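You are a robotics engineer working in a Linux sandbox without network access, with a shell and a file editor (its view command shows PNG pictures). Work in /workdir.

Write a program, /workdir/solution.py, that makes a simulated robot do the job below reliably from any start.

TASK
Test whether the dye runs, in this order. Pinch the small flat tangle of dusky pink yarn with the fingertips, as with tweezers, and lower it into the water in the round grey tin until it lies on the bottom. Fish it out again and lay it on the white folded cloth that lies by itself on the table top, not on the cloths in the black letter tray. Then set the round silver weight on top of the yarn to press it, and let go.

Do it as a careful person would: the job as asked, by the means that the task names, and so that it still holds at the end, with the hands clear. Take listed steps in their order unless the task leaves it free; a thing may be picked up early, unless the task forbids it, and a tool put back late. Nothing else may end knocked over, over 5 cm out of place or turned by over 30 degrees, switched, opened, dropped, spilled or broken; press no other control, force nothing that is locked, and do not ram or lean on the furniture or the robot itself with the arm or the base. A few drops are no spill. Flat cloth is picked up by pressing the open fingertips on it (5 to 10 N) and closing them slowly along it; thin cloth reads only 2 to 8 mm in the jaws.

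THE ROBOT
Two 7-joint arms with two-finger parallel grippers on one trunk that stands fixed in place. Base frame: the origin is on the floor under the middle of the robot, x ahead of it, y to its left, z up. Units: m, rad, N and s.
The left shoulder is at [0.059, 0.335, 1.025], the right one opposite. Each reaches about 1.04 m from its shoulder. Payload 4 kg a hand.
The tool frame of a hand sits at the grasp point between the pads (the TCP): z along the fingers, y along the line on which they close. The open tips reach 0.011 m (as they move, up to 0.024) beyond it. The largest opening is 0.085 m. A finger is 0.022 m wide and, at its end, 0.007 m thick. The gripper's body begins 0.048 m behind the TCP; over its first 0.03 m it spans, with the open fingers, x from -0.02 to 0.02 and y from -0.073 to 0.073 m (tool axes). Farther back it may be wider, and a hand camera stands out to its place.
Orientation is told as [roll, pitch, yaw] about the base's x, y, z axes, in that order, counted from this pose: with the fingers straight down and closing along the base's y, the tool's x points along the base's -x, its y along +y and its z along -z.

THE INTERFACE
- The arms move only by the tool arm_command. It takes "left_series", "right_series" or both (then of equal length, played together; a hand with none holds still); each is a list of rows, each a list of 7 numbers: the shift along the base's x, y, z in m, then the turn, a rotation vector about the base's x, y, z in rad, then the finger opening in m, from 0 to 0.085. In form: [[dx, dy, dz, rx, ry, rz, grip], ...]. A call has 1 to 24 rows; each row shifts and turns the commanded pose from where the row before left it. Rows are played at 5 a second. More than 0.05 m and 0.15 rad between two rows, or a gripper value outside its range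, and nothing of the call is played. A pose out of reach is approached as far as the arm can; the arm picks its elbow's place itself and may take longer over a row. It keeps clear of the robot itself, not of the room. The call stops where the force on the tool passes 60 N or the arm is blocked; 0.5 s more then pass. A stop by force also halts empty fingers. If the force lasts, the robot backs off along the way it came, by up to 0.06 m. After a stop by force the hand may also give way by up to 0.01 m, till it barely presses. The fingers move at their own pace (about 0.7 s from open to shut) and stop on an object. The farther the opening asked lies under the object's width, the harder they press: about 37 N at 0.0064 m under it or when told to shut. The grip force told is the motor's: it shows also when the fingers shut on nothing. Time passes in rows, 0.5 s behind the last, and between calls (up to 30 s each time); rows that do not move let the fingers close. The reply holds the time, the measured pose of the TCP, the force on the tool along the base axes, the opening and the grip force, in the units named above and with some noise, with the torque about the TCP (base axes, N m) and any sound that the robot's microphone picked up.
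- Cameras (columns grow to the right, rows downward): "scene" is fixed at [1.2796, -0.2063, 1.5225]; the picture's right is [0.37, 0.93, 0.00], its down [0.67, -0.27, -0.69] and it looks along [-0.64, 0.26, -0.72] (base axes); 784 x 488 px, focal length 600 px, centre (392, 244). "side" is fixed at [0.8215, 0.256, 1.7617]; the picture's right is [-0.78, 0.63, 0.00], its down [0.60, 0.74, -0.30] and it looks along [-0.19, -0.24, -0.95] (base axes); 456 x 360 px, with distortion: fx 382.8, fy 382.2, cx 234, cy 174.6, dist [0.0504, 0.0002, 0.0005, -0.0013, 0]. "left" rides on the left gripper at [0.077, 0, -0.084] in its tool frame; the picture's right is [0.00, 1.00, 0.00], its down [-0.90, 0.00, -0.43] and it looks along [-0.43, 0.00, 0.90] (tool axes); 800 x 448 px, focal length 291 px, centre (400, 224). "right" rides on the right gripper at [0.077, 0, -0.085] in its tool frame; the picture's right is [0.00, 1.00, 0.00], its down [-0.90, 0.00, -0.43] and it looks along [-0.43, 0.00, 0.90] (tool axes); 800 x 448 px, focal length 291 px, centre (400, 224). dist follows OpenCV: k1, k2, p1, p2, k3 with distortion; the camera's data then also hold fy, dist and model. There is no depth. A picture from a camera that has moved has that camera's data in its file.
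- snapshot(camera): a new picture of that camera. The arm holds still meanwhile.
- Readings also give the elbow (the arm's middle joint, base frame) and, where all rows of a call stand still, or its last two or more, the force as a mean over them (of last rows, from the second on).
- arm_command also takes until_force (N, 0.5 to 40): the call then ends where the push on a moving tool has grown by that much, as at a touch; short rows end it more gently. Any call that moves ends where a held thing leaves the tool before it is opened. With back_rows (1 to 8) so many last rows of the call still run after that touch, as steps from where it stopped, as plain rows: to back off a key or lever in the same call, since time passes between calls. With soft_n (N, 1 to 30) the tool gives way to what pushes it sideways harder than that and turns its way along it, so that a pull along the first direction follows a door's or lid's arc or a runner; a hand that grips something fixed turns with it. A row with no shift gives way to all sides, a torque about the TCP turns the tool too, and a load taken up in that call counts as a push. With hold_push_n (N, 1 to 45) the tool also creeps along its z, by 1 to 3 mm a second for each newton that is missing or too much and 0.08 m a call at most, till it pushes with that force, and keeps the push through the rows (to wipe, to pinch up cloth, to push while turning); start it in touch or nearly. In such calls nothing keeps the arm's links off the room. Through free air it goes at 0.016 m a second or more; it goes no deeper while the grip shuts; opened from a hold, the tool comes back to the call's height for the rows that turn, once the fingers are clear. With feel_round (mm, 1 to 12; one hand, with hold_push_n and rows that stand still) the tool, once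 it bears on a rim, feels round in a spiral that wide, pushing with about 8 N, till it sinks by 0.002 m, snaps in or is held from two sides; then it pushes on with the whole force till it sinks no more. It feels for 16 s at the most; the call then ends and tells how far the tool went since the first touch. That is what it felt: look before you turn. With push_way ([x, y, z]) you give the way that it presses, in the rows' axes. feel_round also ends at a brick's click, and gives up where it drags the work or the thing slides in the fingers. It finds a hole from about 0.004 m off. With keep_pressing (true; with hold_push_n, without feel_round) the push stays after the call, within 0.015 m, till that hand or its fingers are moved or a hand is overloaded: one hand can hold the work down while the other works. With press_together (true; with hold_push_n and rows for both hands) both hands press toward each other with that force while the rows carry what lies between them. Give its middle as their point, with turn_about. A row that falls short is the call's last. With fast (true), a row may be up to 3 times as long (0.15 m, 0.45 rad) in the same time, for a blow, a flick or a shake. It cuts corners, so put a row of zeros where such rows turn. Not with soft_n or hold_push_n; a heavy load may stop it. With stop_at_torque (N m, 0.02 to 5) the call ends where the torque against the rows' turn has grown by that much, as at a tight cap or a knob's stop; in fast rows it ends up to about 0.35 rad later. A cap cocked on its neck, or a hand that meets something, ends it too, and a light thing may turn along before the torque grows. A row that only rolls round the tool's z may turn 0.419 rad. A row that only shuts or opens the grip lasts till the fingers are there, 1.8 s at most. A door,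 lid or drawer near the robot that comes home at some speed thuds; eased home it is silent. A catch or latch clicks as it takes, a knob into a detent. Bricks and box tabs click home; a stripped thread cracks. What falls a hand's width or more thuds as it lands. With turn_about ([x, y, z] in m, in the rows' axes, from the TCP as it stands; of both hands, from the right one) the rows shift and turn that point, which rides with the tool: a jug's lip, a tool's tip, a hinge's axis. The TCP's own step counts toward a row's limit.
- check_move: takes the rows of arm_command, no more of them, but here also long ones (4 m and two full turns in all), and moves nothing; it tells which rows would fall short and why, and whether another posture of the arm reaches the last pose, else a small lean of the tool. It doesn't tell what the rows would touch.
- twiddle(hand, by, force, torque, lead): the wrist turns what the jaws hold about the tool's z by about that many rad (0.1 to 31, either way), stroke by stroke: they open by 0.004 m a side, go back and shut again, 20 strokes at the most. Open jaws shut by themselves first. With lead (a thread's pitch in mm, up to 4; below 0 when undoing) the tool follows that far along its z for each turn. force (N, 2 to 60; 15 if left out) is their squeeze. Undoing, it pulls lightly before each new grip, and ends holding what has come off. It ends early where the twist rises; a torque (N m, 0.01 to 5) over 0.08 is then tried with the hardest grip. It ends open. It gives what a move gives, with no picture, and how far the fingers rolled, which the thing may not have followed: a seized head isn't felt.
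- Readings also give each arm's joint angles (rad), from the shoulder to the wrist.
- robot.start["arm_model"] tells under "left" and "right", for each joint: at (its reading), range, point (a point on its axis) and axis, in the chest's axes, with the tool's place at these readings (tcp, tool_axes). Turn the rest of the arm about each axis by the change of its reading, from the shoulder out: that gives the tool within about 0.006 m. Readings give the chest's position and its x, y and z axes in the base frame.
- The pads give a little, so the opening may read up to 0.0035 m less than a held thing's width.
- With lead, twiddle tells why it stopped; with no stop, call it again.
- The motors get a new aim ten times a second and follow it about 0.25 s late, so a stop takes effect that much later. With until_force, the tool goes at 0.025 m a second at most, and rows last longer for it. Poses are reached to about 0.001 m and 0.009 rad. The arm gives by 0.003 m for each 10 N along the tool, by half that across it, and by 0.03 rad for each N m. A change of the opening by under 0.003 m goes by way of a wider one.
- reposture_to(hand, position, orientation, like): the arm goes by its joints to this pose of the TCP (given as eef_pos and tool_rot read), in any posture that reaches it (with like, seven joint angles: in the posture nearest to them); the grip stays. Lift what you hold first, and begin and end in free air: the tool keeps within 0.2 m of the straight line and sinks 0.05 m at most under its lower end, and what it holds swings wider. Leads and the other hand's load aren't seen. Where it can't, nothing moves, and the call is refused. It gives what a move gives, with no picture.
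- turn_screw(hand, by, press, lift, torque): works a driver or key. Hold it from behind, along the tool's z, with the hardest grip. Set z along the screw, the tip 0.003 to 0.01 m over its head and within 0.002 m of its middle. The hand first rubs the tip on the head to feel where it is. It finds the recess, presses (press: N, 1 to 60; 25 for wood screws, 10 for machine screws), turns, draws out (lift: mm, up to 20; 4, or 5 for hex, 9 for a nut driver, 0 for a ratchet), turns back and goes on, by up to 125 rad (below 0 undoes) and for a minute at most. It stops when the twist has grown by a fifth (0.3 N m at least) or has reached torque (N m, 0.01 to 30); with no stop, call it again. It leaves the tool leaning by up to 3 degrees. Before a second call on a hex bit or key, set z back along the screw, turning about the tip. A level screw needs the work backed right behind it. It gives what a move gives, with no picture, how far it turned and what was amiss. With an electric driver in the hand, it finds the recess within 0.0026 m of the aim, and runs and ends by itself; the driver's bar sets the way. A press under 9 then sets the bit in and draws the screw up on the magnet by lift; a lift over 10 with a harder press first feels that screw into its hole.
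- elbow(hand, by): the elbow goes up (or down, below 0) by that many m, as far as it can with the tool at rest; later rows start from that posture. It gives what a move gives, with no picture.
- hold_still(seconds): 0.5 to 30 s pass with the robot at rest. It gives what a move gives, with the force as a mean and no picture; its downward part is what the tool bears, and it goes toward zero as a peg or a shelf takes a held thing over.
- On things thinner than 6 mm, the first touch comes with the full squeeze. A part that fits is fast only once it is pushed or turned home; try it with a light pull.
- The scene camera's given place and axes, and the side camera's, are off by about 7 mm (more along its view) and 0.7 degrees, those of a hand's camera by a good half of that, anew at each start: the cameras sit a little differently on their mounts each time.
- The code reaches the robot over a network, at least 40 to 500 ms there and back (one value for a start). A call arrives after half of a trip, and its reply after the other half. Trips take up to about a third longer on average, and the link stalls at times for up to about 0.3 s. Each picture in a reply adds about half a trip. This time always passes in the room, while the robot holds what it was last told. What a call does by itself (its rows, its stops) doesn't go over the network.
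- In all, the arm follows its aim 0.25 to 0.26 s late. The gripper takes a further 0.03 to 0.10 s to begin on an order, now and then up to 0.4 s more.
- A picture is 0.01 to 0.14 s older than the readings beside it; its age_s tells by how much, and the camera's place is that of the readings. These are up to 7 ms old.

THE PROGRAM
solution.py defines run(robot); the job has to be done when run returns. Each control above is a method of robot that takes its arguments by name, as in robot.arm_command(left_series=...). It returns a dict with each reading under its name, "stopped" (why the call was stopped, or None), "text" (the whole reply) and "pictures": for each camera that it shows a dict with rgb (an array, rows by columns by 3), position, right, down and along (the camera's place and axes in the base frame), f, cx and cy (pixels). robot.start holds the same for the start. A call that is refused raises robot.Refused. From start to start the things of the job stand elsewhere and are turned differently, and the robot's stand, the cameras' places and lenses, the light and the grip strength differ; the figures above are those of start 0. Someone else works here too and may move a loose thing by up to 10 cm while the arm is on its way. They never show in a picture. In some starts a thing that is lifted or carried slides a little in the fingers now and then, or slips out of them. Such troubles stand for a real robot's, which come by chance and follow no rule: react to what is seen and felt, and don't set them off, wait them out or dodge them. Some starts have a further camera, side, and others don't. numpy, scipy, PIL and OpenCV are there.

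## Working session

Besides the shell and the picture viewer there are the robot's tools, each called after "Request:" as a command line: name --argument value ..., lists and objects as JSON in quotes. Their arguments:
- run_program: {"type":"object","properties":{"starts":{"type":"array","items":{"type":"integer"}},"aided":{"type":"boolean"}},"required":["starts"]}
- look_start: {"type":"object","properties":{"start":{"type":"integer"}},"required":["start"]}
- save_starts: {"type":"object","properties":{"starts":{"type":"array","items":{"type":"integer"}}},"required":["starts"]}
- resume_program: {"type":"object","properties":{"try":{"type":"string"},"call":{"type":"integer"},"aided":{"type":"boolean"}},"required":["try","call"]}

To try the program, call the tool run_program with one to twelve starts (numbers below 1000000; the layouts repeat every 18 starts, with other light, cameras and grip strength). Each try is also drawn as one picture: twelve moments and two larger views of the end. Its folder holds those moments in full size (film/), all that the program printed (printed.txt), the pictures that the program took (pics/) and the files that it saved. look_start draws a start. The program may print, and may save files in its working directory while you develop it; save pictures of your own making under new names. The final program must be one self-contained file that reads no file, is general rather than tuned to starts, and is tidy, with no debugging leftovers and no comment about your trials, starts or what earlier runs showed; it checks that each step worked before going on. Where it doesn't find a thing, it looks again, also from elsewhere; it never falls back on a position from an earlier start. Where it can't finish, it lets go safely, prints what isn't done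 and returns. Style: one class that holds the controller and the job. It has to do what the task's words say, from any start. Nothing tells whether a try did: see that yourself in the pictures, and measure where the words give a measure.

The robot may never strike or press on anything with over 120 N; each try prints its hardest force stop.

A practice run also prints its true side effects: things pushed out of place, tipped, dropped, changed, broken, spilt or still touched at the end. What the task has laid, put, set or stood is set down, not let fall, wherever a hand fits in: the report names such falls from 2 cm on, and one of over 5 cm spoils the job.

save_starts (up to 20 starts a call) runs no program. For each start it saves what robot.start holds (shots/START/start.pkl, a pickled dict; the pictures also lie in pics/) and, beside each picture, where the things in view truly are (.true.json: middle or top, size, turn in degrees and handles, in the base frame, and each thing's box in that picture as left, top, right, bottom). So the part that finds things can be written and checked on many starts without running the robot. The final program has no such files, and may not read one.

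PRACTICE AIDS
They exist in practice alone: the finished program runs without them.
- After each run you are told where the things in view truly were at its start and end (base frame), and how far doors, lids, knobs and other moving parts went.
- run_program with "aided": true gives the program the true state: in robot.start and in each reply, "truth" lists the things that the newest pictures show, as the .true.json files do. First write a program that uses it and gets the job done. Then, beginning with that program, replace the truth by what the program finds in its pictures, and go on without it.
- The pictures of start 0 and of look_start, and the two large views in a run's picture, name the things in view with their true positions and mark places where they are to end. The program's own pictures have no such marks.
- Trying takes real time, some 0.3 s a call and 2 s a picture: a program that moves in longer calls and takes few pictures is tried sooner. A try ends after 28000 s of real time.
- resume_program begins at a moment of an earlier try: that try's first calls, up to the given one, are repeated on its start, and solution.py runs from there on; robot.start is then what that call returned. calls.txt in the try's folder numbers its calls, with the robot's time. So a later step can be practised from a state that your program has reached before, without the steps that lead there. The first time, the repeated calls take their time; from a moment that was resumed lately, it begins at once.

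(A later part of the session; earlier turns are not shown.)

```bash
cd /workdir; ls; ls dev; wc -l dev/*.py; cat dev/build.sh; cat dev/head.py
```

```text
__pycache__
dev
pics
runs
shots
solution.py
start0
view
_mod.py
base.py
build.sh
control.py
ev.py
explore1.py
explore2.py
fing.py
harness.py
head.py
mont.py
off.py
overview.py
t1.py
t2.py
vision0.py
vision1.py
   881 dev/_mod.py
    44 dev/base.py
   466 dev/control.py
    35 dev/ev.py
    52 dev/explore1.py
    84 dev/explore2.py
    14 dev/fing.py
    48 dev/harness.py
    76 dev/head.py
    12 dev/mont.py
    31 dev/off.py
    20 dev/overview.py
     8 dev/t1.py
    16 dev/t2.py
    12 dev/vision0.py
   292 dev/vision1.py
  2091 total
#!/bin/bash
# usage: build.sh vision-file truth|own|final
cd /workdir
python3 - "$@" <<'P'
import sys,re,os
v=open('dev/'+sys.argv[1]).read(); mode=sys.argv[2]
helpers=''
if '#CLASS#' in v: helpers,v=v.split('#CLASS#\n')
s=open('dev/head.py').read()+helpers+open('dev/control.py').read().replace('#VISION#\n',v)
if mode=='final':
    s=re.sub(r'\n *self\.note\(.*','',s)+'\ndef run(robot):\n    DyeTest(robot).run()\n'
else: s+='USE_TRUTH=%s\n'%(mode=='truth')+open('dev/harness.py').read()
open('solution.py' if len(sys.argv)<4 else sys.argv[3],'w').write(s)
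P
python3 -m py_compile solution.py
"""Dye test: dip the yarn in the tin, lay it on the folded cloth, press it with the weight."""
import itertools

import cv2
import numpy as np
from scipy.spatial.transform import Rotation

HANDS = ("left", "right")
UP = np.array([0.0, 0.0, 1.0])

# The things, in m.
TABLE_HEIGHT = 0.74          # first guess, corrected by touch
YARN_LENGTH, YARN_WIDTH, YARN_HEIGHT = 0.092, 0.034, 0.013
TIN_RADIUS, TIN_HEIGHT, TIN_FLOOR = 0.08, 0.055, 0.004
AFLOAT = 0.0135              # underside of the floating yarn above the table
CLOTH_LENGTH, CLOTH_WIDTH, CLOTH_HEIGHT = 0.194, 0.17, 0.011
WEIGHT_RADIUS, KNOB_HEIGHT = 0.034, 0.046
WEIGHT_PROFILE = (((0.002, 0.005, 0.0085, 0.0105), (0.052, 0.052, 0.046, 0.046)),     # knob: radii, heights
                  ((0.014, 0.019, 0.029, 0.034, 0.038), (0.03, 0.028, 0.018, 0.003, 0.0)))     # dome

# The hand, in m, N and rad.
OPEN, SHUT = 0.085, 0.0
PAD_HALF_WIDTH, PAD_THICKNESS = 0.011, 0.007
PINCH_DEPTH = 0.019          # from the TCP to where the fingertips pinch
HOVER = 0.075                # fingertips above the table, clear of the tin's rim
WEIGHT_CARRY = 0.042         # underside of the carried weight above the table
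TOUCH = 3.0
EASY_LEAN = np.radians(15)
TRIES = 6


def wrap(angle, period=2 * np.pi):
    return (angle + period / 2) % period - period / 2


def level(angle):
    """The horizontal unit vector at this angle."""
    return np.array([np.cos(angle), np.sin(angle), 0.0])


def gap(a, b):
    """The horizontal distance between two places."""
    return float(np.hypot(a[0] - b[0], a[1] - b[1]))


def tool_axes(attitude):
    """The tool's axes for (heading, lean, roll).

    The heading is the side on which the hand camera sits. A lean points the fingers
    toward that side and keeps both tips level; a roll lifts one of them.
    """
    heading, lean, roll = attitude
    return Rotation.from_euler("ZYX", [heading, -lean, roll]).as_matrix() * [1, -1, -1]


def tip_reach(opening):
    """How far the fingertips, which swing on links, stand beyond the TCP."""
    return min(0.024, np.sqrt(0.0571 ** 2 - (opening / 2 - 0.005) ** 2) - 0.032)


def tip_drop(attitude, opening):
    """How far the lowest corner of the fingertips lies under the TCP."""
    x, y, z = np.abs(tool_axes(attitude)[2])
    return z * tip_reach(opening) + x * PAD_HALF_WIDTH + y * (opening / 2 + PAD_THICKNESS)


def hand_outline(opening):
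    """Points on the outside of the fingers and the gripper's body, in the tool frame."""
    tip, pad = tip_reach(opening), opening / 2 + PAD_THICKNESS
    stations = np.array([(0.011, pad, tip), (0.011, pad + 0.002, tip - 0.02),
                         (0.014, pad + 0.012, tip - 0.04), (0.02, 0.058 + 0.18 * opening, -0.048),
                         (0.02, 0.058 + 0.18 * opening, -0.07), (0.042, 0.045, -0.085),
                         (0.045, 0.045, -0.14)])
    edge = np.concatenate([np.linspace(a, b, 4) for a, b in zip(stations, stations[1:])])
    return np.concatenate([edge * [x, y, 1] for x in (-1, 1) for y in (-1, -0.5, 0, 0.5, 1)])
```

```bash
cd /workdir; cat dev/control.py
```

```text
class DyeTest:
    """Controller and job. A place is (x, y, angle); a step that goes wrong raises
    RuntimeError and is begun again, a thing that cannot be found raises LookupError."""

    def __init__(self, robot):
        self.robot = robot
        self.state = robot.start
        self.table = TABLE_HEIGHT
        self.known = {}
        self.held = None
        self.grip = dict.fromkeys(HANDS, OPEN)
        self.aim = {hand: self.position(hand) for hand in HANDS}
        self.mount = dict.fromkeys(HANDS, np.zeros(3))
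        self.heading, self.shoulder, self.span, self.hand_length = {}, {}, {}, {}
        chest_axes = np.array(self.state["chest axes"])
        for hand in HANDS:
            arm = self.state["arm_model"][hand]
            points = np.array(arm["point"] + [arm["tcp"]]) @ chest_axes + self.state["chest position"]
            shoulder, elbow, wrist, tcp = points[[1, 3, 5, 7]]
            self.shoulder[hand] = shoulder
            self.span[hand] = np.linalg.norm(elbow - shoulder) + np.linalg.norm(wrist - elbow) - 0.02
            self.hand_length[hand] = np.linalg.norm(tcp - wrist)
            # Headings are counted so that those around zero lie in mid range of the last joint.
            self.heading[hand] = arm["at"][6] * np.sign(arm["axis"][6][2])

    # ---------------------------------------------------------------- moving

    def position(self, hand):
        return np.array(self.state[hand + "_eef_pos"])

    def axes(self, hand):
        return Rotation.from_euler("xyz", self.state[hand + "_tool_rot"]).as_matrix() * [-1, 1, -1]

    def attitude(self, hand):
        heading, pitch, roll = Rotation.from_matrix(self.axes(hand) * [1, -1, -1]).as_euler("ZYX")
        return np.array([self.heading[hand] + wrap(heading - self.heading[hand]), -pitch, roll])

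    def width(self, hand):
        return self.state[hand + "_width"]

    def tip_height(self, hand):
        return self.position(hand)[2] - tip_drop(self.attitude(hand), self.width(hand))

    def bearing(self, hand, place):
        return np.arctan2(place[1] - self.shoulder[hand][1], place[0] - self.shoulder[hand][0])

    def play(self, hand, rows, **options):
        """Play rows of shift and turn; tell whether they ran to their end."""
        for first in range(0, len(rows), 24):
            series = [[*map(float, row), self.grip[hand]] for row in rows[first:first + 24]]
            self.state = self.robot.arm_command(**{hand + "_series": series}, **options)
            self.heading[hand] = self.attitude(hand)[0]
            self.follow_aim(hand, np.sum(series, axis=0)[:3])
            self.check_hold(hand)
            if self.state["stopped"]:
                return False
        return True

    def follow_aim(self, hand, shift):
        """Keep track of the commanded position, from which the next rows are counted."""
        if self.state["stopped"] and np.linalg.norm(shift) > 1e-6:
            shift = shift * ((self.position(hand) - self.aim[hand]) @ shift) / (shift @ shift)
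        self.aim[hand] = self.aim[hand] + shift
        if np.linalg.norm(self.aim[hand] - self.position(hand)) > 0.004:
            self.aim[hand] = self.position(hand)

    def move(self, hand, tcp, attitude=None, step=0.04):
        """Go along a straight line, easing in and out."""
        goal = self.attitude(hand) if attitude is None else np.array(attitude)
        for _ in range(3):
            start, shift = self.attitude(hand), tcp - self.aim[hand]
            count = max(np.linalg.norm(shift) / step, np.abs(goal - start).sum() / 0.14, 1)
            shares = np.array([0.35, 0.7] + [1.0] * (int(np.ceil(count)) - 1) + [0.6, 0.25, 0.1])
            shares /= shares.sum()
            way = [tool_axes(start + (goal - start) * s) for s in np.r_[0, np.cumsum(shares)]]
            rows = [[*(shift * share), *Rotation.from_matrix(b @ a.T).as_rotvec()]
                    for share, a, b in zip(shares, way, way[1:])]
            if not self.play(hand, rows) and "blocked" not in self.state["stopped"]:
                raise RuntimeError("the %s hand was stopped: %s" % (hand, self.state["stopped"]))
            if (np.linalg.norm(tcp - self.position(hand)) < 0.004
                    and np.abs(goal - self.attitude(hand)).max() < 0.03):
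                return
        raise RuntimeError("the %s hand did not reach its pose" % hand)

    def rise(self, hand, height):
        """Lift the fingertips straight up to this height, unless they are above it."""
        missing = height - self.tip_height(hand)
        if missing > 0.004:
            self.play(hand, [[0, 0, missing / 6, 0, 0, 0]] * 6)

    def travel(self, hand, tcp, attitude):
        self.rise(hand, self.table + HOVER)
        self.move(hand, tcp, attitude, step=0.025 if self.held else 0.04)

    def lower(self, hand, tcp, force=TOUCH):
        """Feel the way down to this TCP position; tell whether something was touched first."""
        if gap(tcp, self.aim[hand]) > 0.001:
            self.move(hand, np.array([tcp[0], tcp[1], self.aim[hand][2]]))
        shift = tcp - self.aim[hand]
        count = int(np.clip(np.ceil(abs(shift[2]) / 0.004), 1, 24))
        return not self.play(hand, [[*(shift / count), 0, 0, 0]] * count, until_force=force)

    def set_grip(self, hand, opening):
        self.grip[hand] = float(opening)
        self.play(hand, [[0] * 6])

    def grasp(self, hand, name, widths):
        self.set_grip(hand, SHUT)
        self.state = self.robot.hold_still(seconds=0.5)
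        if not widths[0] < self.width(hand) < widths[1]:
            raise RuntimeError("the fingers closed to %.1f mm, not on the %s" % (1000 * self.width(hand), name))
        self.held = (hand, name)

    def release(self, hand, opening):
        self.held = None
        self.set_grip(hand, opening)

    def check_hold(self, hand):
        if self.held and self.held[0] == hand:
            if self.width(hand) < 0.006 or "left the" in str(self.state["stopped"]):
                name, self.held = self.held[1], None
                self.known[name] = np.array([*self.position(hand)[:2], self.attitude(hand)[0]])
                raise RuntimeError("the %s slipped out of the fingers" % name)

    def park(self, hand, shift=(0.0, 0.0)):
        """Take the hand up to its lookout, from where its camera sees the front of the table."""
        side = np.sign(self.shoulder[hand][1])
        lookout = np.array([0.54 + shift[0], side * (0.26 + shift[1]), self.table + 0.39])
        if np.linalg.norm(lookout - self.position(hand)) > 0.01:
            self.rise(hand, self.table + HOVER)
            self.grip[hand] = OPEN
            self.move(hand, lookout, (0.0, 0.55, 0.0))

    def clear_way(self, hand):
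        self.park(HANDS[1 - HANDS.index(hand)])

    # -------------------------------------------------------------- planning

    def tcp_over(self, place, attitude, tip_height, opening):
        """The TCP position that puts the pinch over a place and the lowest tip at a height."""
        tcp = np.array([place[0], place[1], 0.0]) - PINCH_DEPTH * tool_axes(attitude)[:, 2]
        tcp[2] = tip_height + tip_drop(attitude, opening)
        return tcp

    def reaches(self, hand, place, attitude):
        """Whether the wrist is within the arm's span, from the table up to the hover height."""
        wrist = (self.tcp_over(place, attitude, self.table, YARN_WIDTH)
                 - self.hand_length[hand] * tool_axes(attitude)[:, 2] - self.shoulder[hand])
        return all(np.linalg.norm(wrist + h * UP) < self.span[hand] for h in (0, HOVER + 0.015))

    def least_lean(self, hand, place, heading=None):
        heading = self.bearing(hand, place) if heading is None else heading
        leans = np.radians(np.arange(0, 66, 2))
        return next((lean for lean in leans if self.reaches(hand, place, (heading, lean, 0))), np.inf)

    def best_hand(self, *places):
        def effort(hand):
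            return max(gap(place, self.shoulder[hand]) for place in places)
        return min(HANDS, key=effort)

    def clears_tin(self, tcp, attitude, opening):
        """Whether the hand can come straight down to this pose without meeting the tin's wall."""
        points = tcp + hand_outline(opening) @ tool_axes(attitude).T
        low = points[points[:, 2] < self.table + TIN_HEIGHT + 0.003]
        radii = np.hypot(*(low[:, :2] - self.known["tin"][:2]).T)
        return radii.max() < TIN_RADIUS - 0.007 or radii.min() > TIN_RADIUS + 0.005

    def in_tin(self, place):
        return gap(place, self.known["tin"]) < TIN_RADIUS - 0.012

    def inside_cloth(self, place):
        """How far a place lies inside the cloth's edge; below zero outside it."""
        cloth = self.known["cloth"]
        offset = np.array([place[0] - cloth[0], place[1] - cloth[1], 0.0])
        return min(CLOTH_LENGTH / 2 - abs(offset @ level(cloth[2])),
                   CLOTH_WIDTH / 2 - abs(offset @ level(cloth[2] + np.pi / 2)))

    def support(self, place):
        """The height of the underside of the yarn if it lies at this place."""
        if "tin" in self.known and self.in_tin(place):
            return self.table + AFLOAT
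        if "cloth" in self.known and self.inside_cloth(place) > 0:
            return self.table + CLOTH_HEIGHT
        return self.table

    def plan_pinch(self, hand, lean_wanted):
        """Choose (place, attitude, opening) for the squarest pinch that the arm can make."""
        yarn, options = self.known["yarn"], []
        bearing = self.bearing(hand, yarn)
        for along, skew, flip, lean, roll in itertools.product(
                (0, -0.012, 0.012, -0.024, 0.024), np.radians([0, -10, 10, -20, 20, -30, 30]), (0, np.pi),
                lean_wanted + np.radians(np.arange(-45, 46, 5)), np.radians([0, -5, 5, -10, 10, -18, 18])):
            turn = wrap(yarn[2] + skew + flip - bearing)
            if abs(turn) < 1.9 and -0.01 < lean < 0.9:
                cost = ((along / 0.012) ** 2 + (skew / 0.17) ** 2 + (roll / 0.07) ** 2
                        + ((lean - lean_wanted) / 0.14) ** 2 + 0.1 * abs(turn))
                options.append((cost, along, abs(skew), (bearing + turn, lean, roll)))
        options.sort(key=lambda option: option[0])
        for _, along, skew, attitude in options:
            place = yarn[:2] + along * level(yarn[2])[:2]
            opening = 0.054 + 0.03 * skew
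            if self.reaches(hand, place, attitude) and self.clears_tin(
                    self.tcp_over(place, attitude, self.support(yarn) - 0.003, opening), attitude, opening):
                return place, attitude, opening
        raise RuntimeError("the %s hand has no way to the yarn" % hand)

    def plan_laying(self, hand, name, pinch, shifts):
        """Choose (place, attitude) to lay the held yarn in the middle of the tin or the cloth.

        The yarn is level at the lean and roll of its pinch, its middle `overhang` ahead of the fingers.
        """
        lean, roll, overhang = pinch
        middle = self.known[name]
        bearing = self.bearing(hand, middle)
        options = sorted(itertools.product(np.radians(np.arange(-40, 41, 2)), shifts),
                         key=lambda option: (option[0] / 0.1) ** 2 + (option[1] / 0.012) ** 2)
        for change, shift in options:
            attitude = (bearing, lean + change, roll)
            place = middle[:2] + (shift - overhang) * level(bearing)[:2]
            tcp = self.tcp_over(place, attitude, self.table + TIN_FLOOR, 0.054)
            if self.reaches(hand, place, attitude) and self.clears_tin(tcp, attitude, 0.054):
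                return place, attitude
        raise RuntimeError("the %s hand has no way to the %s" % (hand, name))

#VISION#
    # --------------------------------------------------------------- looking

    def picture(self, camera):
        return self.prepare(camera, self.robot.snapshot(camera=camera)["pictures"][camera])

    def spot(self, name, pictures, radius):
        """Look for a thing around its last known place; note where it is and tell whether it is seen."""
        centre = self.known[name][:2] if radius else np.array([0.78, 0.0])
        half = (radius, radius) if radius else (0.32, 0.8)
        place = self.detect(name, pictures, centre, half)
        if place is not None:
            self.known[name] = place
        return place is not None

    def survey(self, *names):
        """Find things anywhere on the table, from several lookouts if need be."""
        missing = list(names)
        for shift in ((0.0, 0.0), (0.07, -0.1), (-0.05, 0.2), (0.08, 0.15)):
            free = [hand for hand in HANDS if not self.held or self.held[0] != hand]
            for hand in free:
                self.park(hand, shift)
            pictures = [self.picture(hand) for hand in free]
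            missing = [name for name in missing if not self.spot(name, pictures, None)]
            if missing:
                pictures = [self.picture(c) for c in self.robot.start["pictures"] if c not in HANDS]
                missing = [name for name in missing if not self.spot(name, pictures, None)]
            if not missing:
                return
        raise LookupError("could not find the " + " or the ".join(missing))

    def confirm(self, hand, name, tolerance, picture=None):
        """Look at a thing from where the hand is; tell whether it lies where it was thought to."""
        before = self.known[name]
        if not self.spot(name, [picture or self.picture(hand)], 0.13):
            self.survey(name)
            return False
        turned = abs(wrap(self.known[name][2] - before[2], np.pi)) if name == "yarn" else 0.0
        return gap(before, self.known[name]) < tolerance and turned < 0.1

    # --------------------------------------------------------------- the job

    def pinch_yarn(self, hand, lean_wanted, sink=0.0):
        """Take the yarn in the fingertips and lift it; give the pinch: lean, roll and overhang."""
        self.clear_way(hand)
        for _ in range(TRIES):
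            place, attitude, opening = self.plan_pinch(hand, lean_wanted)
            self.rise(hand, self.table + HOVER)
            self.grip[hand] = OPEN
            self.travel(hand, self.tcp_over(place, attitude, self.table + HOVER + 0.01, OPEN), attitude)
            picture = self.picture(hand)
            if gap(place, self.known["tin"]) < 0.25:
                self.spot("tin", [picture], 0.13)
            if self.confirm(hand, "yarn", 0.012, picture):
                break
        else:
            raise RuntimeError("the yarn is not seen in the same place twice")
        yarn = self.known["yarn"]
        place, attitude, opening = self.plan_pinch(hand, lean_wanted)
        base = self.support(yarn)
        self.grip[hand] = float(opening)
        self.move(hand, self.tcp_over(place, attitude, self.table + HOVER, opening), attitude)
        if self.in_tin(yarn):
            if self.lower(hand, self.tcp_over(place, attitude, base - sink, 0.022)):
                if self.tip_height(hand) > base + 0.004:
                    raise RuntimeError("the hand met something above the floating yarn")
        else:
            if not self.lower(hand, self.tcp_over(place, attitude, self.table - 0.02, opening)):
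                raise RuntimeError("no surface was felt beside the yarn")
            felt = self.tip_height(hand)
            if felt > base + 0.008 + 0.004 * (self.inside_cloth(yarn) > -0.05):
                raise RuntimeError("the fingertips met something above the yarn's underside")
            if self.inside_cloth(yarn) < -0.05:
                self.table = felt
            # The tips swing forward as they close, so they must start a little higher.
            room = max(tip_drop(attitude, 0.022) - tip_drop(attitude, opening), 0.0) + 0.001
            self.play(hand, [[0, 0, room, 0, 0, 0]])
        self.grasp(hand, "yarn", (0.01, 0.042))
        self.rise(hand, self.table + HOVER)
        return attitude[1], attitude[2], float((yarn[:2] - place) @ level(attitude[0])[:2])

    def bring_yarn(self, hand, name, pinch, shifts):
        """Carry the yarn over the tin or the cloth and lower it until it touches."""
        for _ in range(TRIES):
            place, attitude = self.plan_laying(hand, name, pinch, shifts)
            self.travel(hand, self.tcp_over(place, attitude, self.table + HOVER, 0.022), attitude)
            if self.confirm(hand, name, 0.015):
                break
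        else:
            raise RuntimeError("the %s is not seen in the same place twice" % name)
        place, attitude = self.plan_laying(hand, name, pinch, shifts)
        self.move(hand, self.tcp_over(place, attitude, self.table + HOVER, 0.022), attitude)
        if not self.lower(hand, self.tcp_over(place, attitude, self.table - 0.01, 0.022)):
            raise RuntimeError("nothing was felt under the yarn")
        self.known["yarn"] = np.array([*(place + pinch[2] * level(attitude[0])[:2]), attitude[0]])
        return abs(attitude[1] - pinch[0])

    def let_go_of_yarn(self, hand):
        """Open, rise, and look at where the yarn has come to rest."""
        self.release(hand, 0.052)
        self.rise(hand, self.table + HOVER + 0.01)
        self.set_grip(hand, OPEN)
        picture = self.picture(hand)
        self.confirm(hand, "yarn", 0.02, picture)
        return picture

    def dip_yarn(self):
        hand = self.best_hand(self.known["yarn"], self.known["tin"])
        lean_wanted = max(EASY_LEAN, min(self.least_lean(hand, self.known["tin"]), 0.45))
        pinch = self.pinch_yarn(hand, lean_wanted, sink=-0.001)
        slant = self.bring_yarn(hand, "tin", pinch, (0, -0.01, 0.01, -0.018, 0.018))
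        above_floor = self.tip_height(hand) - self.table - TIN_FLOOR
        if above_floor > 0.035:
            raise RuntimeError("the yarn met something above the water")
        self.state = self.robot.hold_still(seconds=3)
        self.note("bottom", above_floor, slant, str(self.picture(hand)["id"]))
        self.check_hold(hand)
        self.spot("tin", [self.let_go_of_yarn(hand)], 0.13)
        if not self.in_tin(self.known["yarn"]):
            raise RuntimeError("the yarn is not in the tin")
        if above_floor > 0.009 or slant > 0.1:
            raise RuntimeError("the yarn did not lie flat on the bottom")

    def lay_yarn(self):
        hand = self.best_hand(self.known["yarn"], self.known["cloth"])
        lean_wanted = max(EASY_LEAN, min(self.least_lean(hand, self.known["cloth"]), 0.45))
        wet = self.in_tin(self.known["yarn"])
        pinch = self.pinch_yarn(hand, lean_wanted, sink=0.003)
        if wet:
            self.state = self.robot.hold_still(seconds=1.5)      # let it drip over the tin
        self.bring_yarn(hand, "cloth", pinch, (0, -0.01, -0.02, -0.03))
        if self.tip_height(hand) > self.table + CLOTH_HEIGHT + 0.03:
            raise RuntimeError("the yarn met something above the cloth")
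        self.confirm(hand, "cloth", 0.02, self.let_go_of_yarn(hand))
        if not self.yarn_on_cloth():
            raise RuntimeError("the yarn does not lie wholly on the cloth")

    def yarn_on_cloth(self):
        yarn = self.known["yarn"]
        end = YARN_LENGTH / 2 * level(yarn[2])[:2]
        return min(self.inside_cloth(yarn[:2] + end), self.inside_cloth(yarn[:2] - end)) > 0

    def lift_weight(self, hand):
        """Take the weight by its knob; give the lean and the TCP's height above its underside."""
        self.clear_way(hand)
        for _ in range(TRIES):
            weight = self.known["weight"]
            lean = max(EASY_LEAN, self.least_lean(hand, weight), self.least_lean(hand, self.known["yarn"]))
            if not np.isfinite(lean):
                raise RuntimeError("the weight is out of reach")
            attitude = (self.bearing(hand, weight), lean + 0.02, 0.0)
            self.rise(hand, self.table + HOVER + 0.015)
            self.grip[hand] = OPEN
            self.travel(hand, self.tcp_over(weight, attitude, self.table + HOVER + 0.02, OPEN), attitude)
            if self.confirm(hand, "weight", 0.012):
                break
        else:
            raise RuntimeError("the weight is not seen in the same place twice")
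        weight = self.known["weight"]
        self.set_grip(hand, 0.036)
        # The tips straddle the knob and feel for the dome, then back off it to close.
        knob = np.array([weight[0], weight[1], self.table + KNOB_HEIGHT])
        tcp = knob - 0.014 * tool_axes(attitude)[:, 2]
        if not self.lower(hand, tcp - 0.02 * UP):
            raise RuntimeError("the weight was not felt under the fingers")
        self.note("dome", self.tip_height(hand) - self.table, lean)
        self.play(hand, [[0, 0, 0.006, 0, 0, 0]])
        self.grasp(hand, "weight", (0.007, 0.024))
        hang = self.position(hand)[2] - self.support(weight)
        self.move(hand, np.array([*self.position(hand)[:2], self.table + WEIGHT_CARRY + hang]), step=0.012)
        return attitude[1], hang

    def press_yarn(self):
        hand = self.best_hand(self.known["weight"], self.known["yarn"])
        lean, hang = self.lift_weight(hand)
        height = self.table + WEIGHT_CARRY + hang
        for _ in range(TRIES):
            yarn = self.known["yarn"]
            heading = self.bearing(hand, yarn)
            attitude = (heading, max(lean, self.least_lean(hand, yarn)), 0.0)
            back = 0.014 * tool_axes(attitude)[:, 2]
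            side = np.sign(self.shoulder[hand][1]) * level(heading + np.pi / 2)
            standoff = np.array([yarn[0], yarn[1], 0]) - 0.03 * level(heading) + 0.085 * side - back
            standoff[2] = height
            # The clutter stands at the back: come forward first, then go along the table.
            here = self.position(hand)
            if here[0] > standoff[0] + 0.08:
                corner = np.array([standoff[0] + 0.04, here[1], height])
                self.move(hand, corner, (self.bearing(hand, corner), attitude[1], 0.0), step=0.025)
            self.move(hand, standoff, attitude, step=0.025)
            picture = self.picture(hand)
            if self.confirm(hand, "yarn", 0.02, picture):
                break
        else:
            raise RuntimeError("the yarn is not seen in the same place twice")
        yarn = self.known["yarn"]
        tcp = np.array([yarn[0], yarn[1], 0]) - back
        tcp[2] = height
        self.move(hand, tcp, attitude, step=0.02)
        self.spot("ends", [self.picture(hand)], None)
        if not self.lower(hand, np.array([tcp[0], tcp[1], self.table + hang - 0.005]), force=4.0):
            raise RuntimeError("nothing was felt under the weight")
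        self.note("set", self.position(hand)[2] - hang - self.table)
        self.known["weight"] = yarn.copy()
        self.release(hand, 0.04)
        self.rise(hand, self.table + HOVER + 0.045)
        self.set_grip(hand, OPEN)
        picture = self.picture(hand)
        self.spot("ends", [picture], None)
        self.confirm(hand, "weight", 0.008, picture)
        if gap(self.known["weight"], yarn) > 0.01:
            raise RuntimeError("the weight does not sit on the middle of the yarn")

    def recover(self):
        """After a setback, put down what is held, get clear and look at everything afresh."""
        if self.held:
            hand, name = self.held
            self.lower(hand, self.position(hand) - (self.tip_height(hand) - self.table + 0.005) * UP)
            self.held = None
        for hand in HANDS:
            if self.tip_height(hand) < self.table + HOVER:
                self.release(hand, max(self.width(hand), 0.05))
        self.survey("tin", "cloth", "yarn", "weight")

    def run(self):
        for hand in HANDS:
            self.park(hand)
            self.calibrate(hand)
        self.survey("tin", "cloth", "yarn", "weight")
        for step in (self.dip_yarn, self.lay_yarn, self.press_yarn):
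            for _ in range(TRIES):
                try:
                    step()
                    break
                except RuntimeError as setback:
                    print("Setback:", setback)
                    self.recover()
        for hand in HANDS:
            self.park(hand)
        print("Done.")
```

```bash
cd /workdir; cat dev/vision1.py
```

```text
def project(camera, points):
    """The pixels at which a camera shows points of the base frame; far outside if behind it."""
    rays = points - camera["position"]
    depth = np.maximum(rays @ camera["along"], 1e-3)
    x, y = rays @ camera["right"] / depth, rays @ camera["down"] / depth
    if camera.get("dist") is not None:
        k1, k2, p1, p2, k3 = (list(camera["dist"]) + [0.0] * 5)[:5]
        r2 = np.minimum(x * x + y * y, 2.0)
        radial = 1 + r2 * (k1 + r2 * (k2 + r2 * k3))
        x, y = (x * radial + 2 * p1 * x * y + p2 * (r2 + 2 * x * x),
                y * radial + 2 * p2 * x * y + p1 * (r2 + 2 * y * y))
    pixels = np.stack([camera["f"] * x + camera["cx"], camera.get("fy", camera["f"]) * y + camera["cy"]], -1)
    return np.clip(pixels - 0.5, -9000, 9000).astype(np.float32)


def sample(image, pixels):
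    return cv2.remap(image, pixels[..., 0], pixels[..., 1], cv2.INTER_LINEAR)


def grid(centre, half, cell):
    """The x and y of a grid's cells: rows run along x, columns along y."""
    steps = [cell * np.arange(-int(h / cell), int(h / cell) + 1) for h in half]
    return np.stack(np.meshgrid(centre[0] + steps[0], centre[1] + steps[1], indexing="ij"), -1)


def top_view(picture, cells, height):
    """The picture as seen from straight above on a level plane, and which cells of it count."""
    pixels = project(picture, np.dstack([cells, np.full(cells.shape[:2], height)]))
    seen = sample(picture["free"], pixels) > 0.99
    image = picture["image"]
    if seen.any():
        pixels_per_cell = np.median(np.linalg.norm(np.gradient(pixels, axis=1), axis=-1)[seen])
        image = cv2.GaussianBlur(image, (0, 0), max(0.4 * pixels_per_cell, 0.3))
    seen = cv2.erode(seen.astype(np.float32), np.ones((5, 5)))
    return sample(image, pixels), seen


def box_corners(xs, ys, zs):
    return np.array(list(itertools.product(xs, ys, zs)))

def ramp(values, low, high):
    return np.clip((values - low) / (high - low), 0, 1)


def average(values, kernel, factors=1.0):
    """The mean of the values around each cell, weighted by the kernel."""
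    kernel = np.float32(factors * kernel / kernel.sum())
    return cv2.filter2D(np.float32(values), -1, kernel, borderType=cv2.BORDER_CONSTANT)


def seen_average(values, seen, kernel):
    return average(values * seen, kernel) / np.maximum(average(seen, kernel), 0.1)


def pinkness(image):
    """How much each cell has the yarn's colour: dusky, reddish, and neither brown nor bright red."""
    red, green, blue = np.moveaxis(np.log(cv2.GaussianBlur(image, (0, 0), 0.7) + 0.06), -1, 0)
    tint = red - green - np.maximum(green - blue, 0) - 0.5 * np.maximum(blue - green - 0.08, 0)
    return ramp(tint, 0.03, 0.1) * ramp(red - green, 0.62, 0.48) * ramp(green, -0.15, -0.3)


def edge_field(image, seen, faint):
    """Edges as complex numbers: the size nears 1 on a clear edge, the phase is twice its direction."""
    logs = cv2.GaussianBlur(np.log(image + 0.1), (0, 0), 0.7)
    slope = (np.gradient(logs, axis=0) + 1j * np.gradient(logs, axis=1)).astype(np.complex64)
    square = (slope ** 2).mean(2)
    return seen * square / (np.abs(square) + faint ** 2)


def ring(inner, outer, cell):
    """A kernel that covers the ring between two radii."""
    radii = np.linalg.norm(grid((0, 0), (outer + 2 * cell,) * 2, cell), axis=-1)
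    return np.exp(-0.5 * ((radii - np.clip(radii, inner, outer)) / (0.6 * cell)) ** 2)


def ring_match(field, seen, inner, outer, cell):
    """How well the edges around each cell run along a ring, and how much of the ring is seen."""
    kernel = ring(inner, outer, cell)
    phase = 2 * np.angle(grid((0, 0), (outer + 2 * cell,) * 2, cell) @ [1, 1j])
    match = average(field.real, kernel, np.cos(phase)) + average(field.imag, kernel, np.sin(phase))
    return match, average(seen, kernel)


def oblong_match(across, white, plain, seen, cell):
    """How well a cloth, lengthwise along the rows, fits around each cell.

    `across` is positive on edges that cross that direction and negative on those that follow it.
    """
    sides, shares = [], []
    for axis, sign, size, other in ((0, 1, CLOTH_LENGTH, CLOTH_WIDTH), (1, -1, CLOTH_WIDTH, CLOTH_LENGTH)):
        run, play = [1, 1], [1, 1]
        run[axis], play[axis] = int(0.9 * other / cell) | 1, 3
        edge = cv2.GaussianBlur(cv2.dilate(np.float32(np.maximum(sign * across, 0)), np.ones(play)), (3, 3), 0)
        edge, beside, share = (cv2.blur(layer, run, borderType=cv2.BORDER_CONSTANT) for layer in (edge, white, seen))
        bare = 0.35 + 0.65 * ramp(beside / np.maximum(share, 0.05), 0.3, 0.8)
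        for way in (-1, 1):
            steps = way * round(size / 2 / cell)
            sides.append(np.roll(edge, -steps, axis) * np.roll(bare, -steps - 4 * way, axis))
            shares.append(np.roll(share, -steps, axis))
    outline = np.sqrt(np.abs(np.multiply(sides, shares))).sum(0) / np.maximum(np.sum(shares, axis=0), 2.4)
    inside = (int((CLOTH_WIDTH - 0.04) / cell) | 1, int((CLOTH_LENGTH - 0.04) / cell) | 1)
    return outline ** 2 * ramp(cv2.blur(plain, inside) / np.maximum(cv2.blur(seen, inside), 0.1), 0.6, 0.92)


def peak(score, cells):
    """The place of the highest score, between cells, and that score."""
    i, j = np.unravel_index(score[1:-1, 1:-1].argmax(), np.subtract(score.shape, 2))
    near, place = score[i:i + 3, j:j + 3], cells[i + 1, j + 1]
    for (a, b), neighbour in ((near[::2, 1], cells[i + 2, j + 1]), (near[1, ::2], cells[i + 1, j + 2])):
        offset = (b - a) / max(4 * near[1, 1] - 2 * (a + b), 1e-9)
        place = place + np.clip(offset, -1, 1) * (neighbour - cells[i + 1, j + 1])
    return place, float(near[1, 1])


#CLASS#
    # ---------------------------------------------------------------- seeing

    def calibrate(self, hand, pictures):
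        """Find how the hand's camera sits on its mount from where it sees the open fingertips."""
        brightest = np.max([cv2.GaussianBlur(p["image"].mean(2), (0, 0), 1) for p in pictures], axis=0)
        camera, shifts = pictures[-1], grid((0, 0), (40, 40), 1)
        rows, targets = [], []
        for side in (-1, 1):
            inner, outer, tip = side * OPEN / 2, side * (OPEN / 2 + PAD_THICKNESS), tip_reach(OPEN)
            corners = np.array([(-1, inner, tip - 0.02), (-1, inner, tip), (1, inner, tip), (1, outer, tip),
                                (1, outer, tip - 0.007)]) * [PAD_HALF_WIDTH, 1, 1]
            corners = camera["tcp"] + corners @ camera["axes"].T
            outline = project(camera, corners)
            contrast = 0.0
            for a, b in zip(outline, outline[1:]):
                outward = side * np.array([b[1] - a[1], a[0] - b[0]]) / np.linalg.norm(b - a)
                for point in np.linspace(a, b, 12)[2:-2]:
                    out, into = (sample(brightest, np.float32(point + shifts + k * outward)) for k in (1.5, -1.5))
                    contrast = contrast + (out - into) / (out + into + 0.1) / 32
            if contrast.max() < 0.1:
                return
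            # The camera lies on the ray that leaves the fingertip's corner the way it is seen.
            shift = shifts[np.unravel_index(contrast.argmax(), contrast.shape)] / camera["f"]
            x, y, depth = (corners[2] - camera["position"]) @ camera["frame"]
            rows += [(-1, 0, x / depth + shift[0]), (0, -1, y / depth + shift[1])]
            targets += [shift[0] * depth, shift[1] * depth]
            self.note("contrast", contrast.max())
        self.mount[hand] = self.mount[hand] + np.linalg.lstsq(np.array(rows), targets, rcond=None)[0]

    def prepare(self, camera, picture):
        """Add to a picture its colours relative to the white table and a mask of what the hand hides."""
        picture = dict(picture, camera=camera)
        picture["frame"] = np.column_stack([picture["right"], picture["down"], picture["along"]])
        rgb = picture["rgb"].astype(np.float32)
        light = rgb.min(2)
        white = np.median(rgb[light >= np.percentile(light, 80)], axis=0)
        picture["image"] = rgb / np.maximum(white, 1)
        hidden = np.zeros(light.shape, np.uint8)
        if camera in HANDS:
            picture.update(position=picture["position"] + picture["frame"] @ self.mount[camera],
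                           tcp=self.position(camera), axes=self.axes(camera))
            for body in self.bodies_in_view(camera):
                cv2.fillConvexPoly(hidden, cv2.convexHull(project(picture, body).astype(np.int32)), 1)
        picture["free"] = 1 - cv2.dilate(hidden, np.ones((9, 9))).astype(np.float32)
        return picture

    def bodies_in_view(self, hand):
        """Corner points of the fingers, their links, the palm and what is held, in the base frame."""
        half, tip = self.width(hand) / 2, tip_reach(self.width(hand))
        bodies = [box_corners((-0.02, 0.02), (-0.05, 0.05), (-0.048, -0.07))]
        for side in (-1, 1):
            pad = box_corners((-0.012, 0.012), (half, half + 0.013), (tip, tip - 0.045))
            link = np.r_[box_corners((-0.018, 0.018), (half, half + 0.02), (tip - 0.04,)),
                         box_corners((-0.02, 0.02), (0.005, 0.07), (-0.058,))]
            bodies += [pad * [1, side, 1], link * [1, side, 1]]
        bodies = [self.position(hand) + body @ self.axes(hand).T for body in bodies]
        if self.held and self.held[0] == hand:
            if self.held[1] == "yarn":
                body = box_corners((-0.062, 0.062), (-0.017, 0.017), (-0.008, 0.012))
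            else:
                rim = np.array([WEIGHT_RADIUS * level(a) for a in np.linspace(0, 2 * np.pi, 24)])
                body = np.r_[rim - KNOB_HEIGHT * UP, 0.9 * rim - 0.028 * UP, 0.3 * rim]
            turn = Rotation.from_euler("z", self.attitude(hand)[0]).as_matrix()
            bodies.append(self.position(hand) + 0.015 * self.axes(hand)[:, 2] + body @ turn.T)
        return bodies

    # Each finder gives a place within `half` of `centre`, and a score that is over 1 if it is sure.

    def find_tin(self, picture, centre, half):
        """The tin: a sharp circle of its radius at the height of its rim, with a grey wall inside."""
        cell = 0.002
        cells = grid(centre, np.add(half, TIN_RADIUS), cell)
        image, seen = top_view(picture, cells, self.table + TIN_HEIGHT)
        rim, share = ring_match(edge_field(image, seen, 0.04), seen, TIN_RADIUS - 0.002, TIN_RADIUS, cell)
        grey = ramp(image.max(2), 0.8, 0.6) * ramp(image.max(2), 0.08, 0.16)
        wall = seen_average(grey, seen, ring(TIN_RADIUS - 0.008, TIN_RADIUS - 0.003, cell))
        place, score = peak(rim / np.maximum(share, 0.45) * ramp(wall, 0.2, 0.6), cells)
        return np.array([*place, 0.0]), score / 0.6

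    def find_weight(self, picture, centre, half):
        """The weight: a round, restless patch of mirror images with white around it."""
        cell = 0.002
        cells = grid(centre, np.add(half, 0.05), cell)
        image, seen = top_view(picture, cells, self.table + 0.015)
        field = edge_field(image, seen, 0.05)
        rings, share = ring_match(field, seen, 0.02, 0.034, cell)
        middle = ring(0, 0.022, cell)
        place, score = peak(rings / np.maximum(share, 0.8)
                            * ramp(average(np.abs(field), middle), 0.2, 0.45)
                            * ramp(average(image.mean(2), middle), 0.85, 0.72)
                            * ramp(average(image[..., 0] - image[..., 1], middle), 0.12, 0.08)
                            * ramp(seen_average(image.min(2) > 0.55, seen, ring(0.042, 0.055, cell)), 0.3, 0.6),
                            cells)
        if score > 0.05:
            place = self.centre_weight(picture, self.centre_weight(picture, place, 0.002), 0.0005)
        return np.array([*place, 0.0]), score / 0.12

    def centre_weight(self, picture, place, cell):
        """Move the weight's axis to where the picture, wrapped on its surface, is most alike all round."""
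        base = self.support(place)
        if "yarn" in self.known and gap(place, self.known["yarn"]) < 0.025:
            base += YARN_HEIGHT
        cells = grid(place, (7.5 * cell,) * 2, cell)
        logs = cv2.GaussianBlur(np.log(picture["image"].mean(2) + 0.3), (0, 0), 0.7)
        around = np.array([level(angle) for angle in np.linspace(0, 2 * np.pi, 40, endpoint=False)])
        axes = np.dstack([cells, np.full(cells.shape[:2], base)]).reshape(-1, 1, 3)
        score = 0.0
        for radii, heights in WEIGHT_PROFILE:
            steps = np.arange(radii[0], radii[-1], 0.0007)
            surface = steps[:, None, None] * around + np.interp(steps, radii, heights)[:, None, None] * UP
            wrapped = sample(logs, project(picture, axes + surface.reshape(-1, 3))).reshape(len(axes), len(steps), -1)
            slope = np.diff(wrapped, axis=1)
            score = score + ((slope / np.hypot(slope, 0.03)).mean(2) ** 2).sum(1)
        return peak(score.reshape(cells.shape[:2]), cells)[0]

    def find_yarn(self, picture, centre, half):
        """The yarn: a pink oval of its size with no pink around it."""
        cell = 0.002
        cells = grid(centre, np.add(half, YARN_LENGTH / 2), cell)
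        image, seen = top_view(picture, cells, self.table + 0.012)
        pink = pinkness(image) * seen
        offsets = grid((0, 0), (0.07, 0.07), cell) @ [1, 1j]
        found = []
        for angle in np.radians(np.arange(0, 180, 15)):
            local = offsets * np.exp(-1j * angle)
            oval, wider = (np.hypot(local.real / (YARN_LENGTH / 2 + more), local.imag / (YARN_WIDTH / 2 + more)) < 1
                           for more in (0, 0.016))
            found.append((*peak(average(pink, oval) - average(pink, wider & ~oval), cells), angle))
        place, score, angle = max(found, key=lambda option: option[1])
        # Measure it finely at its own height, by the outline of its pink strands.
        cells = grid(place, (0.07, 0.07), 0.001)
        image, seen = top_view(picture, cells, self.support(place) + 0.008)
        local = (cells - place) @ [1, 1j] * np.exp(-1j * angle)
        strands = (pinkness(image) * seen > 0.5) & (np.hypot(local.real / 0.066, local.imag / 0.032) < 1)
        _, labels = cv2.connectedComponents(cv2.morphologyEx(np.uint8(strands), cv2.MORPH_CLOSE, np.ones((5, 5))))
        solid = np.uint8((labels > 0) & (np.bincount(labels.ravel())[labels] > 150))
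        if not solid.any():
            return None, 0.0
        points = cells[cv2.fillConvexPoly(solid, cv2.convexHull(cv2.findNonZero(solid)), 1) > 0]
        spreads, directions = np.linalg.eigh(np.cov(points.T))
        width, length = 4 * np.sqrt(np.abs(spreads))
        self.note("size", length, width)
        if not (0.07 < length < 0.12 and 0.02 < width < 0.055):
            return None, 0.0
        return np.array([*points.mean(0), np.arctan2(directions[1, 1], directions[0, 1])]), score / 0.35

    def find_cloth(self, picture, centre, half):
        """The cloth: a plain white oblong of its size, whose faint edges have bare table beside them."""
        cells = grid(centre, np.add(half, 0.14), 0.002)
        image, seen = top_view(picture, cells, self.table + 0.008)
        for name in ("yarn", "weight"):
            if name in self.known and not (self.held and self.held[1] == name):
                seen[np.linalg.norm(cells - self.known[name][:2], axis=-1) < 0.055] = 0
        field = edge_field(image, seen, 0.012)
        white = seen * ramp(image.min(2), 0.5, 0.7)
        layers = np.float32(np.dstack([field.real, field.imag, white, white * (np.abs(field) < 0.5), seen]))
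        layers = cv2.blur(layers, (2, 2))
        found = []
        for angle in np.radians(np.arange(0, 180, 3)):
            turn = np.array([level(angle)[:2], level(angle + np.pi / 2)[:2]])
            turned = centre + grid((0, 0), np.abs(turn) @ half + 0.14, 0.004) @ turn
            pixels = np.float32((turned - cells[0, 0]) / 0.002 + 0.5)[..., ::-1]
            cosine, sine, *others = (sample(layer, pixels) for layer in np.moveaxis(layers, -1, 0).copy())
            score = oblong_match(cosine * np.cos(2 * angle) + sine * np.sin(2 * angle), *others, 0.004)
            place, score = peak(score * (np.abs(turned - centre) <= half).all(-1), turned)
            found.append((np.array([*place, angle]), score / 0.4))
        return max(found, key=lambda option: option[1])

    def detect(self, name, pictures, centre, half):
        if name == "ends":
            return None
        finder = getattr(self, "find_" + name)
        place, score = max((finder(picture, centre, half) for picture in pictures), key=lambda option: option[1])
        self.raw, self.score = place, score
        return place if score > 1 else None
```

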